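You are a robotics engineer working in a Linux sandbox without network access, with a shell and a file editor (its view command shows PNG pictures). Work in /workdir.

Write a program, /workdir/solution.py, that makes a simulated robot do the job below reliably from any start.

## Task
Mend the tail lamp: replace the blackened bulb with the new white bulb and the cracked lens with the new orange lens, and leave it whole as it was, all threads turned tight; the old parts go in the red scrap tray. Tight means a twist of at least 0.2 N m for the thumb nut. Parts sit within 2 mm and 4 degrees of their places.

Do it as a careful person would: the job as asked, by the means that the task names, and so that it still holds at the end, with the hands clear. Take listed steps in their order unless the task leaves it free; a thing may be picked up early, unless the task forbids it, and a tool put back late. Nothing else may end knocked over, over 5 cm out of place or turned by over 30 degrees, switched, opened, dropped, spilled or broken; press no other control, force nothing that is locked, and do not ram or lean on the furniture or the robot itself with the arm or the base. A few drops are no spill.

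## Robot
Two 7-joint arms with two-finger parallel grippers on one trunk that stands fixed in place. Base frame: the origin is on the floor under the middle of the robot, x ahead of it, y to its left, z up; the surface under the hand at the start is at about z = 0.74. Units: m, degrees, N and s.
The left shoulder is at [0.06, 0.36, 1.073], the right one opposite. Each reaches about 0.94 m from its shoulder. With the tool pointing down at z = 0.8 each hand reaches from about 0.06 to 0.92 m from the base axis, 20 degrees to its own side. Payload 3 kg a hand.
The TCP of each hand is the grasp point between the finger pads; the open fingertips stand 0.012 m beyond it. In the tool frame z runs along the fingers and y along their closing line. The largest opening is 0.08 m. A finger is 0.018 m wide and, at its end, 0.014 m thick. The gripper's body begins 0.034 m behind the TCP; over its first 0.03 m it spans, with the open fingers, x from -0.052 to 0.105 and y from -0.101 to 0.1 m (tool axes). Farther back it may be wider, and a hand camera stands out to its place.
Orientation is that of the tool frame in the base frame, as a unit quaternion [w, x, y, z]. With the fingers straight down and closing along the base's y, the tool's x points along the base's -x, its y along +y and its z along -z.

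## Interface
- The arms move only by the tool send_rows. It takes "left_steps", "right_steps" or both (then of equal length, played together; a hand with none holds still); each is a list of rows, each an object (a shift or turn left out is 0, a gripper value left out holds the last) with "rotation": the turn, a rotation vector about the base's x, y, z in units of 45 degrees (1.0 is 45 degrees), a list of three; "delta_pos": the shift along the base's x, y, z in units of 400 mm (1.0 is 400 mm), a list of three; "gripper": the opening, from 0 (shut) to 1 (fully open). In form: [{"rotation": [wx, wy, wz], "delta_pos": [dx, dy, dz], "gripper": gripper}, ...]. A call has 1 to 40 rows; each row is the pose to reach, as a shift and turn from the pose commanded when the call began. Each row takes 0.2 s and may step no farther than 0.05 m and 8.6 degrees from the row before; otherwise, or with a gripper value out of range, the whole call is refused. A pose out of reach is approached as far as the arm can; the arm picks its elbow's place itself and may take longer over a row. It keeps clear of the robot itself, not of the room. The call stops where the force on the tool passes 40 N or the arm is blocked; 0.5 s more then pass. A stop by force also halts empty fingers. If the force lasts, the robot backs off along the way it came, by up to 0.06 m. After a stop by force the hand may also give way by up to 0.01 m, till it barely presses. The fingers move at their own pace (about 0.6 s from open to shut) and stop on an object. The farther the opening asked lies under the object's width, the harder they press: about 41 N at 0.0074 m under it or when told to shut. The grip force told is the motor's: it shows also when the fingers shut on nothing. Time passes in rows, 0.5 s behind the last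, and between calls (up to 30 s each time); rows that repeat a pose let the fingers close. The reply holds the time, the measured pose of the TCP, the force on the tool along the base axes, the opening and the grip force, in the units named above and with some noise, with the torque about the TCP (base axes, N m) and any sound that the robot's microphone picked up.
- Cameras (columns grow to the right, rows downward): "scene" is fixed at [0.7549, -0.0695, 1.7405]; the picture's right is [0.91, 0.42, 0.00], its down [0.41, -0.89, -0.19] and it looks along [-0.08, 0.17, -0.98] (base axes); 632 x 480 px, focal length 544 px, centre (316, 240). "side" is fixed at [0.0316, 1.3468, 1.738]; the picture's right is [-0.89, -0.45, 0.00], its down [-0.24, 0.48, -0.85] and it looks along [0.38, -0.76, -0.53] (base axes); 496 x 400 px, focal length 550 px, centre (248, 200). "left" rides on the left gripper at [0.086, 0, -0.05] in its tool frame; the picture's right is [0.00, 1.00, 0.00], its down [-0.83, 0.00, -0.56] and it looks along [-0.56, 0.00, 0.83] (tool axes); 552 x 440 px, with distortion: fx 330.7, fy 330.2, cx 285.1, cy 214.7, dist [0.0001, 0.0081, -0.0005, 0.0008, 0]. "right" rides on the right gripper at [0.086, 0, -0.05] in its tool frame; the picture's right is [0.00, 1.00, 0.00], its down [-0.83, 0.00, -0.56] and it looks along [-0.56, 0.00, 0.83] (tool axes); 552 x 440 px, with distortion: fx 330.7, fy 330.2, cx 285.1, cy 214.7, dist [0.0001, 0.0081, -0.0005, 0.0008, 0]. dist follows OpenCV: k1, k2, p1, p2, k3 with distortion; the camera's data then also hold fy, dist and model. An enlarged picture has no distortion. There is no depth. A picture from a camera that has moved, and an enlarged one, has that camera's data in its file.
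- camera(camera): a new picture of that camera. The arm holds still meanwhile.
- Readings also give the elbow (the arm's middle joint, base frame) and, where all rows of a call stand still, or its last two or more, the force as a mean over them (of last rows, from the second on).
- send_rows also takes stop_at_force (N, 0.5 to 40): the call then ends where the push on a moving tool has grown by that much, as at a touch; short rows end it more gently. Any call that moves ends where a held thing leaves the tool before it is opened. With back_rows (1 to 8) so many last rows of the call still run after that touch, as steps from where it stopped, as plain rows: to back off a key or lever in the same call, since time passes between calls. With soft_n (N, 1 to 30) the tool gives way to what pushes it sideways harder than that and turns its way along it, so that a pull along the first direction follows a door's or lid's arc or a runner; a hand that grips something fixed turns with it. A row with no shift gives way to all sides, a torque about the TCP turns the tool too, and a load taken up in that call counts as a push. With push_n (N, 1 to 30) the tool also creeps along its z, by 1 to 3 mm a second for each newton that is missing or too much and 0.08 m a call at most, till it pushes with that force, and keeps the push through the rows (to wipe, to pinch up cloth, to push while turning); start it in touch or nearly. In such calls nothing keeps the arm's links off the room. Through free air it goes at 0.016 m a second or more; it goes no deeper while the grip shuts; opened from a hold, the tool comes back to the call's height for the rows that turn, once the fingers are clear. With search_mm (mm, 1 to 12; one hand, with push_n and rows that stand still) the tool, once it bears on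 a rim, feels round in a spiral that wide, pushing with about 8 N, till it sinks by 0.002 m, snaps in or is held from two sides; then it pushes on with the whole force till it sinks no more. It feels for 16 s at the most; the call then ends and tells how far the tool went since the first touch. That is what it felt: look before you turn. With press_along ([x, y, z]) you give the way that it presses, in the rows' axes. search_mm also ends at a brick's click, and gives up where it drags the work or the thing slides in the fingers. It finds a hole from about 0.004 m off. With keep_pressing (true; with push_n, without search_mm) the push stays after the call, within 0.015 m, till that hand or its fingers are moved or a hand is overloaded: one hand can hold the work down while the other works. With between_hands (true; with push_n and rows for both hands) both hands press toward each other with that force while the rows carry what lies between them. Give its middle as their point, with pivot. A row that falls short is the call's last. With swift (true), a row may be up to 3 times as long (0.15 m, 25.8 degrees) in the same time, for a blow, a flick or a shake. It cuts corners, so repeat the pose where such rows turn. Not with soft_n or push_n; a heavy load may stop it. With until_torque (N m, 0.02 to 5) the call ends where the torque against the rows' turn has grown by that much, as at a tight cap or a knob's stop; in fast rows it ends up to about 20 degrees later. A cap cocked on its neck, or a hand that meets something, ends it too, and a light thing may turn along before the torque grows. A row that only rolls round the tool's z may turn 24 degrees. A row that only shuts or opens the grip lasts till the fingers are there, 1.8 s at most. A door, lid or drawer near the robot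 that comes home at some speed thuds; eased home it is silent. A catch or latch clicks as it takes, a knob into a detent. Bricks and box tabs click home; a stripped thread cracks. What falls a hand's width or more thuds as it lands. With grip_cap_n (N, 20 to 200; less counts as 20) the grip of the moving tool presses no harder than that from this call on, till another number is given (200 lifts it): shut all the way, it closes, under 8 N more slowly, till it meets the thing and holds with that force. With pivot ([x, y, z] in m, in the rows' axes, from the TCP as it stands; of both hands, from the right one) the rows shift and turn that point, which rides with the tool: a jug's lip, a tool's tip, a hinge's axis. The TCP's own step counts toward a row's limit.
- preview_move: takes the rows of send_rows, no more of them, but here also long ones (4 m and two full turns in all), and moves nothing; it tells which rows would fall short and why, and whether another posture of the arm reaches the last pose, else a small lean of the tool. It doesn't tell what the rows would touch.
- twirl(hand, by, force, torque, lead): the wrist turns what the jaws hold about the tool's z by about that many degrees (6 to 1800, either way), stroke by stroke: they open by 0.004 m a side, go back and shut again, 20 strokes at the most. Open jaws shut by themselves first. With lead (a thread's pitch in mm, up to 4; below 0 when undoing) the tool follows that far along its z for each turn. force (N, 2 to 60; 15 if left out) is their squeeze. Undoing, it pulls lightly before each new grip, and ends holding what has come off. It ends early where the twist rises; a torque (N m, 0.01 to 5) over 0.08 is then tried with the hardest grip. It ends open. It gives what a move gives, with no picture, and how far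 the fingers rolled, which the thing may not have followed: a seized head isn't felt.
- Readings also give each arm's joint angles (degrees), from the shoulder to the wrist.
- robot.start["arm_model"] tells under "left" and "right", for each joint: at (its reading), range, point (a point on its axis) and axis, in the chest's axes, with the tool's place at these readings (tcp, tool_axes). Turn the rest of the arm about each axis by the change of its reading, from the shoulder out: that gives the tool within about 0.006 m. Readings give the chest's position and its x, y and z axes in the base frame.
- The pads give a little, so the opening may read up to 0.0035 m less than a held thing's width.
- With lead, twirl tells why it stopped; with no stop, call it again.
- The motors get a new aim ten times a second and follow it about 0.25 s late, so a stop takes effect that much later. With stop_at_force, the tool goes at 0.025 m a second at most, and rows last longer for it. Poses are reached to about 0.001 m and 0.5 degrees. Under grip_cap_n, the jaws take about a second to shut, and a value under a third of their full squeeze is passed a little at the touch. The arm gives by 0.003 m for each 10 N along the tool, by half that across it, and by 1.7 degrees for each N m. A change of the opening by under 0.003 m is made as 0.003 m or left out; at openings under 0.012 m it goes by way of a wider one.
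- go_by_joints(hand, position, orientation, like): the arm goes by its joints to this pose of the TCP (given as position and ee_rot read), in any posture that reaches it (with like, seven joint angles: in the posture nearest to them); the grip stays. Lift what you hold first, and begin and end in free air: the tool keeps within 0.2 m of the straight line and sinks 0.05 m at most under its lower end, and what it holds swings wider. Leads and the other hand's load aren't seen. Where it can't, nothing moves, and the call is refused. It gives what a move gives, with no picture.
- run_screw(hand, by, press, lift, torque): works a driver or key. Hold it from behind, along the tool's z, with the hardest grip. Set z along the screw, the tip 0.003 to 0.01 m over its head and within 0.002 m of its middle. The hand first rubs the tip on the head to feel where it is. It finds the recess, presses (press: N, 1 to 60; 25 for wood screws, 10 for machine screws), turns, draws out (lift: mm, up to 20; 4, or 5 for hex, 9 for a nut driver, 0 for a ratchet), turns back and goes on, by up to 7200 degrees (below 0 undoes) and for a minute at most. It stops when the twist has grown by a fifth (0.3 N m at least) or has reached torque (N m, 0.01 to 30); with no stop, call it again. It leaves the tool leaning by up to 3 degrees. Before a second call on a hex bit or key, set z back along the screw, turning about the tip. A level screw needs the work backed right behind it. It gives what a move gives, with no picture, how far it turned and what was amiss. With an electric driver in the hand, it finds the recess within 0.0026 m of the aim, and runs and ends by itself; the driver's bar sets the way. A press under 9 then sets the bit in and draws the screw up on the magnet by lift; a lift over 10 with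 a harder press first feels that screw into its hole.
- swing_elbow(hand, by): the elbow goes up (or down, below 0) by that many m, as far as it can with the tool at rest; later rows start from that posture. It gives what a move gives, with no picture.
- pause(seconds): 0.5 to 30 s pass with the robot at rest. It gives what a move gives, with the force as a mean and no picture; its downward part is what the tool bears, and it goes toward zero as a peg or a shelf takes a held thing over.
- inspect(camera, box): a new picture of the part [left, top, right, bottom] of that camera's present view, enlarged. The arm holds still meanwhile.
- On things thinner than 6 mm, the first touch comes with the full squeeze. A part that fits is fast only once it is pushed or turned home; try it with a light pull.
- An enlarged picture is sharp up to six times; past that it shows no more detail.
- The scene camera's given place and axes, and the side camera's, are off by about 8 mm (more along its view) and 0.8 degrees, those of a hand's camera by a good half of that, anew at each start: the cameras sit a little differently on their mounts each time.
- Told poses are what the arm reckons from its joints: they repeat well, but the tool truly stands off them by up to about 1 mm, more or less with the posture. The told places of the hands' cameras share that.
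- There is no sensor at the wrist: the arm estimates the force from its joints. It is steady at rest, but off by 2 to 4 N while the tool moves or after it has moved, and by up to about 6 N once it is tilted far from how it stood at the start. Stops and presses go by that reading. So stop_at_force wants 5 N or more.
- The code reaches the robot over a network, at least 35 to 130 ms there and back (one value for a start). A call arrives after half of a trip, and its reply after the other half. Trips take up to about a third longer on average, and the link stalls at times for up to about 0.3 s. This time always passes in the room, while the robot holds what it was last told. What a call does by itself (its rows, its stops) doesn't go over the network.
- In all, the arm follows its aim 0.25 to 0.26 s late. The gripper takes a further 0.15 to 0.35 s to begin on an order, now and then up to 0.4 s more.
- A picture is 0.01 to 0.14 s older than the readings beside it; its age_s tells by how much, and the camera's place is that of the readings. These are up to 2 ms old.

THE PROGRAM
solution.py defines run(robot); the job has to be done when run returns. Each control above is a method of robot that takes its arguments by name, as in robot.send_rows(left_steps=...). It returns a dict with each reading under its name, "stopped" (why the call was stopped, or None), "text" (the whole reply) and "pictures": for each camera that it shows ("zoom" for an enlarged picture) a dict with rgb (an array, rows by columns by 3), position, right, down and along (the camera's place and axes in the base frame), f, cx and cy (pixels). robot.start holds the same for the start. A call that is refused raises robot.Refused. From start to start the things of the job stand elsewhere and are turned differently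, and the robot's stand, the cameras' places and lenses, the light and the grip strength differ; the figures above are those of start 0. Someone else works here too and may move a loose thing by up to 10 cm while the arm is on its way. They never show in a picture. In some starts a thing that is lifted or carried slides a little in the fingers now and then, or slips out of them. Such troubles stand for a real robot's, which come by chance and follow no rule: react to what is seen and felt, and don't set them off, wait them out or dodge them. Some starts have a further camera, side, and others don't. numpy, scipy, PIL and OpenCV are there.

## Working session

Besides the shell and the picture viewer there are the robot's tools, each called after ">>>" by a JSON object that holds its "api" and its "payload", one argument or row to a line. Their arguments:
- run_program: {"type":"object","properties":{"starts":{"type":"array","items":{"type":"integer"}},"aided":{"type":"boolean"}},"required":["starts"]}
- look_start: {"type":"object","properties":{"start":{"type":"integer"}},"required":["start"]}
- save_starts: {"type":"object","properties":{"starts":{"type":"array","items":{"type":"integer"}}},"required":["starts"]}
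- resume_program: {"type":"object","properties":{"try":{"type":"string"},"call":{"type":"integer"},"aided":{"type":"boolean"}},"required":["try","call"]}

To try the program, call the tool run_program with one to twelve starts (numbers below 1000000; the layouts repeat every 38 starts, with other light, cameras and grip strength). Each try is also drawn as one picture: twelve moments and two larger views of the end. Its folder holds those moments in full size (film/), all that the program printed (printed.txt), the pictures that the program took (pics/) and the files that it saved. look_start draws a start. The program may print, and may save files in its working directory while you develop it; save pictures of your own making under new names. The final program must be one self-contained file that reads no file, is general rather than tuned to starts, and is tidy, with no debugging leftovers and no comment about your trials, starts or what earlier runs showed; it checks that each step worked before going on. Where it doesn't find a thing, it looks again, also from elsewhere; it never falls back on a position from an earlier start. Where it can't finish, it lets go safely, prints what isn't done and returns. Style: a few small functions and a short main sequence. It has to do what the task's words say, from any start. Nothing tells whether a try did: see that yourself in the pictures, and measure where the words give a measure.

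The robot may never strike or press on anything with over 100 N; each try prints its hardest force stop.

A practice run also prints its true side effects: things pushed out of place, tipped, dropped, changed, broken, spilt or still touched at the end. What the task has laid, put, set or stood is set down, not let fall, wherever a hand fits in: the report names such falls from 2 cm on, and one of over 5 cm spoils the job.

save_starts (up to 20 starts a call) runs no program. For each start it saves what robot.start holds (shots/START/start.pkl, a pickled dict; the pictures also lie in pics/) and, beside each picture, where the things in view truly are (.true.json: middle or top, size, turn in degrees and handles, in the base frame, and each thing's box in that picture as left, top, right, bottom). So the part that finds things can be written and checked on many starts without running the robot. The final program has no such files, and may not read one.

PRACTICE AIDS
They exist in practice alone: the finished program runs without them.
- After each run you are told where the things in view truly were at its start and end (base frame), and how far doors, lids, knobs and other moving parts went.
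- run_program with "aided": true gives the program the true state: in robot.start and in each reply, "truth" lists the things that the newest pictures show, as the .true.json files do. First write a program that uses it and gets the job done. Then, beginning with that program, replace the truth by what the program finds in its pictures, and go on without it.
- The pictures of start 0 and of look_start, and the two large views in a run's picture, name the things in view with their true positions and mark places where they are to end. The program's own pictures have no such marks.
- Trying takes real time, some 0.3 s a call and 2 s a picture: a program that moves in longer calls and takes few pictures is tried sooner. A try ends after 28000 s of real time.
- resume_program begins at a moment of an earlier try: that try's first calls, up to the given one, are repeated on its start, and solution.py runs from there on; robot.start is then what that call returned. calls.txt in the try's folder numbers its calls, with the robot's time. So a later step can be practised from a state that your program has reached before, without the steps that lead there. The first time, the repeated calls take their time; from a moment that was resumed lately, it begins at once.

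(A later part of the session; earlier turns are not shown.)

View /workdir/runs/057_start3018/film.png

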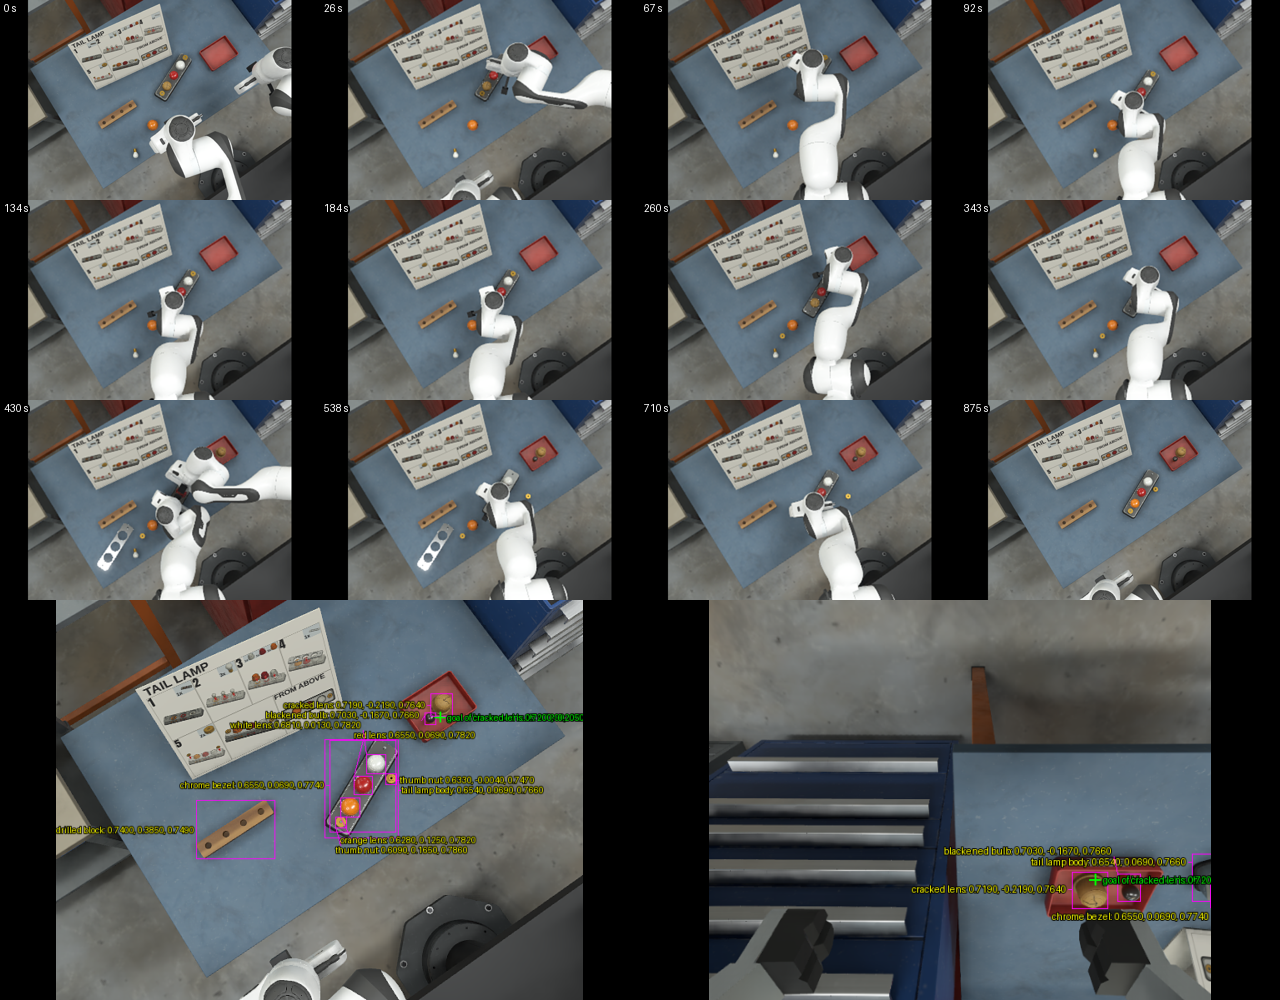

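```bash
cd /workdir && tail -40 runs/057_start3018/calls.txt | cut -c1-220; ls runs/057_start3018/pics | tail -12; cat dev/dbg.py; cat dev/x6.py
```

```text
386 831.5 s send_rows
387 832.6 s send_rows
388 833.6 s send_rows
389 837.0 s send_rows
390 837.1 s camera
391 840.5 s send_rows
392 840.5 s camera
393 841.5 s send_rows
394 845.0 s send_rows
395 846.9 s go_by_joints
396 850.3 s send_rows
397 850.3 s camera
398 851.5 s send_rows
399 853.8 s send_rows
400 857.2 s send_rows
401 857.3 s camera
402 858.1 s send_rows
403 858.9 s send_rows
404 859.7 s send_rows
405 859.8 s camera
406 860.6 s send_rows
407 861.4 s send_rows
408 862.2 s send_rows
409 862.2 s camera
410 863.1 s send_rows
411 863.9 s send_rows
412 864.7 s send_rows
413 864.8 s camera
414 865.6 s send_rows
415 866.4 s send_rows
416 867.2 s send_rows
417 867.2 s camera
418 868.1 s send_rows
419 868.9 s send_rows
420 869.6 s send_rows
421 869.7 s camera
422 870.5 s send_rows
423 871.3 s send_rows
424 872.3 s send_rows
425 875.4 s send_rows
447_left.json
447_left.png
451_left.json
451_left.png
455_left.json
455_left.png
459_left.json
459_left.png
463_left.json
463_left.png
467_left.json
467_left.png


# ================================================================ development logging
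import sys as _sys, time as _time, pickle as _pickle
np.set_printoptions(precision=4, suppress=True, linewidth=220)
_S = {'truth': {}, 'pic': 0, 'bench': None, 'n': 0}
def _t(): return '%6.1f' % _S['bench'].left.readings['time']
def _truth(reply):
    for t in reply.get('truth') or []:
        if 'centre' in t:
            k = t['name']
            if 'nut' in k:
                _S['truth'].setdefault('nuts', []); _S['truth']['nuts'] = [x for x in reply['truth'] if 'nut' in x['name'] and 'centre' in x]
            else: _S['truth'][k] = t
_send = Hand.send
def send(self, rows, **o):
    who = _sys._getframe(1); names = []
    while who and len(names) < 4: names.append(who.f_code.co_name); who = who.f_back
    names = [n for n in names if n not in ('follow', 'send', 'send2')][:3]
    try:
        r = _send(self, rows, **o); return r
    finally:
        r = self.readings
        st = (r.get('stopped') or '')
        if st or o or names[0] not in ('go', 'travel') or 'short' in r['text']:
            print(_t(), '#%d' % _S['n'], self.name[0], '<'.join(names), self.pos, np.round(self.stance, 1), 'F', r[self.name + '_force'], 'Tz', r[self.name + '_ft_torque'][2], 'w', self.opening, 'j3 %d' % r[self.name + '_joint angles'][2],
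              st[:70], [l for l in r['text'].split('\n') if l.startswith(('heard', 'the left tool went')) or 'short' in l] or '')
Hand.send = send
_picture = Hand.picture
def picture(self):
    r = self.robot.camera(camera=self.name); _truth(r)
    _S.setdefault('log', []).append(dict(n=_S['n'], hand=self.name, pos=self.pos, quat=self.rot.as_quat(), w=self.opening, mount=self.mount.copy(), gain=self.gain, truth=r.get('truth'),
        lamp=_S['bench'].lamp, places=[(p.place, p.pose, p.shapes.index(p.shape)) for p in _S['bench'].parts], load=None if self.load is None else (_S['bench'].parts.index(self.load), self.hang, self.load_turn.as_quat())))
    _pickle.dump(_S['log'], open('log.pkl', 'wb'))
    if self.load is not None:
        ts = [t for t in r.get('truth') or [] if t['name'] == _TN.get(self.load.name, self.load.name) and 'centre' in t]
        if ts:
            t = min(ts, key=lambda t: np.linalg.norm(t['centre'] - self.pos))
            print(_t(), '   held', self.load.name, 'true offset', np.round(1000 * self.rot.inv().apply(t['centre'] - self.pos), 1), 'hang', np.round(self.hang * 1000, 1), 'yaw', t['yaw'], round(self.stance[0]), 'tilt', t['tilt'])
    return r['pictures'][self.name]
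Hand.picture = picture
_fit = fit
def fit(views, solids, pose, slack, *a, **k):
    out = _fit(views, solids, pose, slack, *a, **k)
    fr = _sys._getframe(1)
    if fr.f_code.co_name in ('best_fit', 'search_lamp', 'search_askew'): return out
    return _note(fr, pose, out, a)
_best = best_fit
def best_fit(views, shape, pose):
    out = _best(views, shape, pose); _note(_sys._getframe(1), pose, (out[0], None, out[1]), ()); return out
_TN = {'lamp': 'tail lamp body', 'new lens': 'orange lens', 'new bulb': 'white bulb', 'bezel': 'chrome bezel', 'scrap tray': 'red scrap tray'}
def _note(fr, pose, out, a):
    who = fr.f_code.co_name
    part = fr.f_locals.get('part'); name = part.name if part else 'lamp'
    tn = {'lamp': 'tail lamp body', 'new lens': 'orange lens', 'new bulb': 'white bulb', 'bezel': 'chrome bezel', 'scrap tray': 'red scrap tray'}.get(name, name)
    t = _S['truth'].get(tn)
    if 'nut' in tn and _S['truth'].get('nuts'): t = min(_S['truth']['nuts'], key=lambda t: apart(t['centre'], out[0]))
    print(_t(), '#%d' % _S['n'], '   fit', who, name, out[0][:3], np.round(out[0][3:], 1), 'm %.2f' % out[2], 'moved', np.round((out[0] - pose)[:3] * 1000, 1),
          ('ERR', np.round((out[0][:2] - t['centre'][:2]) * 1000, 1).tolist(), t['centre'][2], t['yaw'], t['tilt']) if t else '', out[1] if a else '')
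    return out
_init = Bench.__init__
class _Counted:
    def __init__(s, robot): s._r = robot; s.start = dict(robot.start); s.Refused = robot.Refused
    def __getattr__(s, k):
        f = getattr(s._r, k)
        def g(**o):
            _S['calls'] += 1; r = f(**o); _S['n'] = _S['calls']
            if k == 'go_by_joints': print(_t(), '#%d' % _S['n'], 'by joints', o['hand'], _S['bench'].left.readings[o['hand'] + '_joint angles'], '->', r[o['hand'] + '_joint angles'], r['stopped'])
            return r
        return g
_S['calls'] = 0
def init(self, robot):
    robot = _Counted(robot)
    if 'resume' in _S:
        _S['calls'] = _S['resume_call']; robot.start = robot.pause(seconds=0.5)
    _init(self, robot); _S['bench'] = self
    if 'resume' in _S:
        s = _pickle.loads(_S['resume']); _S['skip'] = s['step']
        self.room.bare = np.unpackbits(s['room'])[:self.room.bare.size].reshape(self.room.SIZE).astype(bool); self.lamp, self.lamp_home = s['lamp'], s['home']; self.work_place = s['lamp'].copy() if s['step'] > 1 else None
        for p, (place, pose, lying) in zip(self.parts + [self.tray], s['parts']): p.place, p.pose, p.shape = place, pose, p.shapes[int(lying)]
        for h, (gain, mount) in zip(self.hands, s['hands']): h.gain, h.mount = gain, mount
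Bench.__init__ = init
_attempt = attempt
def attempt(bench, task, step, *a):
    print('=====', _t(), '#%d' % _S['n'], step.__name__, [getattr(x, 'name', x) for x in a])
    n = _S['n'] = _S['calls']
    robots = [h.robot for h in bench.hands]
    state = dict(room=np.packbits(bench.room.bare), lamp=bench.lamp, home=bench.lamp_home, parts=[(p.place, p.pose, p.shapes.index(p.shape)) for p in bench.parts + [bench.tray]],
                 hands=[(h.gain, h.mount) for h in bench.hands], step=_S.get('step', 0))
    _pickle.dump(state, open('state_%02d_%d.pkl' % (state['step'], n), 'wb'))
    _S['step'] = state['step'] + 1
    if _S['step'] > _S.get('last', 99) + 1 and step.__name__ != 'clear_hands': return False
    if _S['step'] <= _S.get('skip', 0): return True
    return _attempt(bench, task, step, *a)
import builtins as _b
def print(*a, **k):
    with open('log.txt', 'a') as f:
        _b.print(*a, file=f)
        if isinstance(a[0], str) and a[0].startswith(('Trying', 'FORCED', 'Not done', 'The tail')): _b.print(*a)
        if isinstance(a[0], str) and a[0].startswith('Trying') and not isinstance(_sys.exc_info()[1], Trouble):
            import traceback; _b.print('CRASH', traceback.format_exc(), file=f); _b.print('CRASH')
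_plan = Bench.plan
def plan(self, hand, spots, stances, opening, heights):
    im = np.uint8(np.clip(heights * 2500, 0, 255))[::-1, ::-1]
    try:
        r = _plan(self, hand, spots, stances, opening, heights); print(_t(), '   plan', _sys._getframe(1).f_code.co_name, r[0], round(r[1], 1), r[2]); return r
    except Trouble:
        cv2.imwrite('heights%d.png' % _S['n'], im); raise
Bench.plan = plan
_wp = work_pose
def work_pose(bench):
    cv2.imwrite('heights.png', np.uint8(np.clip(bench.heights() * 2500, 0, 255))[::-1, ::-1])
    g = _wp(bench); print('   work pose', bench.lamp, '->', g); return g

_scrap, _fit_lens = scrap, fit_lens
def _drop(bench, hand, part, rng, tn):
    yaw = hand.along(bench.lamp)
    side = rng.uniform(0.022, 0.042) * (1 if unit(yaw + 90)[0] > 0 else -1) * (1 if bench.lamp[0] < 0.62 or rng.random() < 0.4 else -1)
    point = bench.lamp[:3] + side * unit(yaw + 90) + rng.uniform(-0.1, 0.1) * unit(yaw)
    bench.travel(hand, at(point, TABLE + 0.1), yaw, hand.stance[1])
    _send(hand, [(np.zeros(3), np.zeros(3), 0.07)] * 4); hand.load = None; part.lose(hand.pos)
    hand.shift(0.05 * UP); hand.shift(0.05 * UP); hand.picture()
    t = _S['truth'].get(tn)
    print('FORCED', tn, round(side, 3), t['centre'], t['tilt'], '#%d' % _S['n'])
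def scrap(bench, part):
    if part is bench.old_lens and not _S.get('did'):
        _S['did'] = 1
        rng = np.random.default_rng(int(abs(bench.lamp[0]) * 1e6) % 9973)
        for cycle in range(3):
            def carry(bench):
                bench.see_lamp(bench.right); bench.hand_over(part); bench.pick(bench.right, part)
            if not _attempt(bench, 'fetch the old lens', carry): break
            _drop(bench, bench.right, part, rng, 'cracked lens')
            if not _attempt(bench, 'recover the old lens', lambda b: b.recover()): break
            if part.place == 'tray' or (part.lying and cycle): break
        _attempt(bench, 'really scrap', _scrap, part)
        lens = bench.new_lens
        for cycle in range(4):
            def carry(bench):
                bench.see_lamp(bench.left); bench.fetch(lens)
            if not _attempt(bench, 'fetch the new lens', carry): break
            if cycle == 3:
                bench.park(bench.left); break
            _drop(bench, bench.left, lens, rng, 'orange lens')
            if not _attempt(bench, 'recover the new lens', lambda b: b.recover()): break
        _S['last'] = 0
        return
    _scrap(bench, part)
for _name in ('search_lamp', 'search_askew'):
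    def _wrap(f, _name=_name):
        def g(self, part):
            r = f(self, part); tn = _TN.get(part.name, part.name); t = _S['truth'].get(tn) or min(_S['truth']['nuts'], key=lambda t: apart(t['centre'], part.pose))
            print('SEARCHED', _name, part.name, round(r[0], 2), r[1], 'true', t['centre'], t['yaw'], t['tilt'], '#%d' % _S['n']); return r
        return g
    setattr(Bench, _name, _wrap(getattr(Bench, _name)))
_bh = Bench.best_hold
def best_hold(self, hand, part):
    r = _bh(self, hand, part); print('HOLD', r, part.pose); return r
Bench.best_hold = best_hold
```

View /workdir/runs/057_start3018/pics/467_left.png

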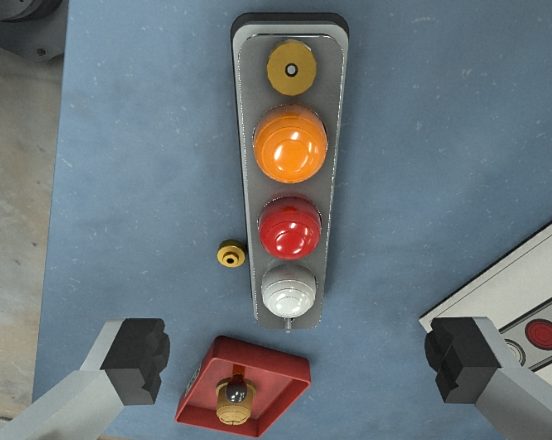

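```bash
cd /workdir && ls dev tmp | head -150; sed -n 1,60p dev/x4.py; cat dev/x3.py | head -60
```

```text
dev:
dbg.py
e1.py
e10.py
e11.py
e12.py
e13.py
e14.py
e2.py
e3.py
e4.py
e5.py
e6.py
e7.py
e8.py
e9.py
lib0.py
lib1.py
lib2.py
p1.py
p2.py
p3.py
p4.py
p5.py
x1.py
x2.py
x3.py
x4.py
x5.py
x6.py

tmp:
a1.py
a2.py
a3.py
a4.py
a5.py
a6.py
a7.py
a8.py
all.txt
ba.py
best.py
c1.py
c2.py
ds.py
e.py
e1.py
e30.py
e31.py
e32.py
e33.py
e34.py
e35.py
ed.py
ed_a.py
ed_b.py
ed_c.py
flip.py
geo.py
lay.py
lg.sh
lose.py
lv.py
m.png
m0.png
m12.png
m24.png
m36.png
mont.py
o9_0.txt
o9_1.txt
o9_12.txt
o9_3.txt
o9_4.txt
off.py
pl.py
probe.py
reg.pkl
res.py
roll.png
s.png
solution_debug_044.py
st1.py
t1.py
t10.py
t2.py
t3.py
t4.py
t5.py
t6.py
t7.py
t8.py
t9.py
t_all.py
t_askew.py
t_lens.py
t_lens2.py
t_roll.py
t_roll2.py
t_v.py
top.py
tr.py
v.png
v2.png

def scrap(bench, part):
    rng = np.random.default_rng(int(abs(bench.lamp[0]) * 1e6) % 9973)
    hand, bezel = bench.left, bench.bezel
    home = bezel.pose.copy()
    for cycle in range(_S.get('cycles', 7)):
        def carry(bench):
            bench.see_lamp(hand); bench.fetch(bezel)
        if not _attempt(bench, 'fetch the bezel', carry): break
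        heights = bench.heights(); lampless = bench.heights('lamp')
        start, yaw0, yaw1 = hand.pos, hand.stance[0], hand.along(bench.lamp)
        fr = np.linspace(0.05, 0.8, 16)
        poses = [pose_at(at(start + f * (bench.lamp[:3] - start), TABLE), yaw0 + f * wrap(yaw1 - yaw0)) for f in fr]
        foot = grid(np.linspace(-0.11, 0.11, 23), np.linspace(-0.02, 0.02, 5), [0.0])
        over = np.array([bench.room.overlap(heights, placed(foot, p)) > 0 for p in poses])
        other = np.array([bench.room.overlap(lampless, placed(foot, p)) > 0 for p in poses])
        w = 0.01 + over + 2 * other
        k = rng.choice(len(fr), p=w / w.sum())
        bench.travel(hand, at(poses[k], TABLE + 0.08), poses[k][3])
        _send(hand, [(np.zeros(3), np.zeros(3), 0.078)] * 4); hand.load = None; bezel.lose(hand.pos); z = hand.pos[2]
        hand.shift(0.05 * UP); hand.shift(0.05 * UP); hand.picture()
        t = _S['truth'].get('chrome bezel')
        print('FORCED', t['centre'][2], t['tilt'], '#%d' % _S['n'])
        def back(bench):
            bench.recover()
        if not _attempt(bench, 'recover the bezel', back): break
    _S['last'] = 0
for _name in ('search_lamp', 'search_askew'):
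    def _wrap(f, _name=_name):
        def g(self, part):
            r = f(self, part); tn = _TN.get(part.name, part.name); t = _S['truth'].get(tn) or min(_S['truth']['nuts'], key=lambda t: apart(t['centre'], part.pose))
            print('SEARCHED', _name, part.name, round(r[0], 2), r[1], 'true', t['centre'], t['yaw'], t['tilt'], '#%d' % _S['n']); return r
        return g
    setattr(Bench, _name, _wrap(getattr(Bench, _name)))
_bh = Bench.best_hold
def best_hold(self, hand, part):
    r = _bh(self, hand, part); print('HOLD', r, part.pose); return r
Bench.best_hold = best_hold

_DROP = {(0.53, 0.29, 1.02): 0.018, (0.46, 0.31, 0.99): 0.018, (0.56, 0.35, 1.01): 0.04, (0.55, 0.3, 1.01): 0.04, (0.4695, 0.399, 1.0519): -1, (0.4527, 0.3201, 1.043): -1}
_send2 = Hand.send
def send2(self, rows, **o):
    r = _send2(self, rows, **o); b = _S['bench']
    if 'drop' not in _S:
        _S['drop'] = next((v for k, v in _DROP.items() if np.linalg.norm(np.array(k) - self.robot.start['left_position']) < 0.01), None); _S['dropped'] = set()
    if _S['drop'] and self.load is not None and (self.load, _S['step']) not in _S['dropped'] and _S['step'] > 2:
        p, seat = self.pos + self.rot.apply(self.hang), b.seat_of(self.load)
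        low = (self.pos + self.rot.apply(np.vstack(self.load_solids(1.0))))[:, 2].min() - TABLE
        if (0.015 < low < 0.034 and apart(p, seat) > 0.05) if _S['drop'] < 0 else apart(p, seat) < 0.006 and p[2] - seat[2] > min(_S['drop'], 0.025 if _S['step'] > 8 or 'nut' in self.load.name else 1):
            _S['dropped'].add((self.load, _S['step'])); print('FORCED DROP', self.load.name, round(p[2] - seat[2], 3))
            _send2(self, [(np.zeros(3), np.zeros(3), self.opening + 0.005)] * 3); self.shift(0.03 * UP)
            lost, self.load = self.load, None; lost.lose(self.pos); raise Trouble('dropped on purpose')
    return r
Hand.send = send2
_sl = Bench.search_lamp
def search_lamp(self, part):
    r = _sl(self, part); tn = _TN.get(part.name, part.name); t = _S['truth'].get(tn) or min(_S['truth']['nuts'], key=lambda t: apart(t['centre'], part.pose))
    print('SEARCHED', part.name, r, 'seat', self.seat_of(part)[:3], 'true', t['centre'], t['yaw'], t['tilt']); return r
Bench.search_lamp = search_lamp
```

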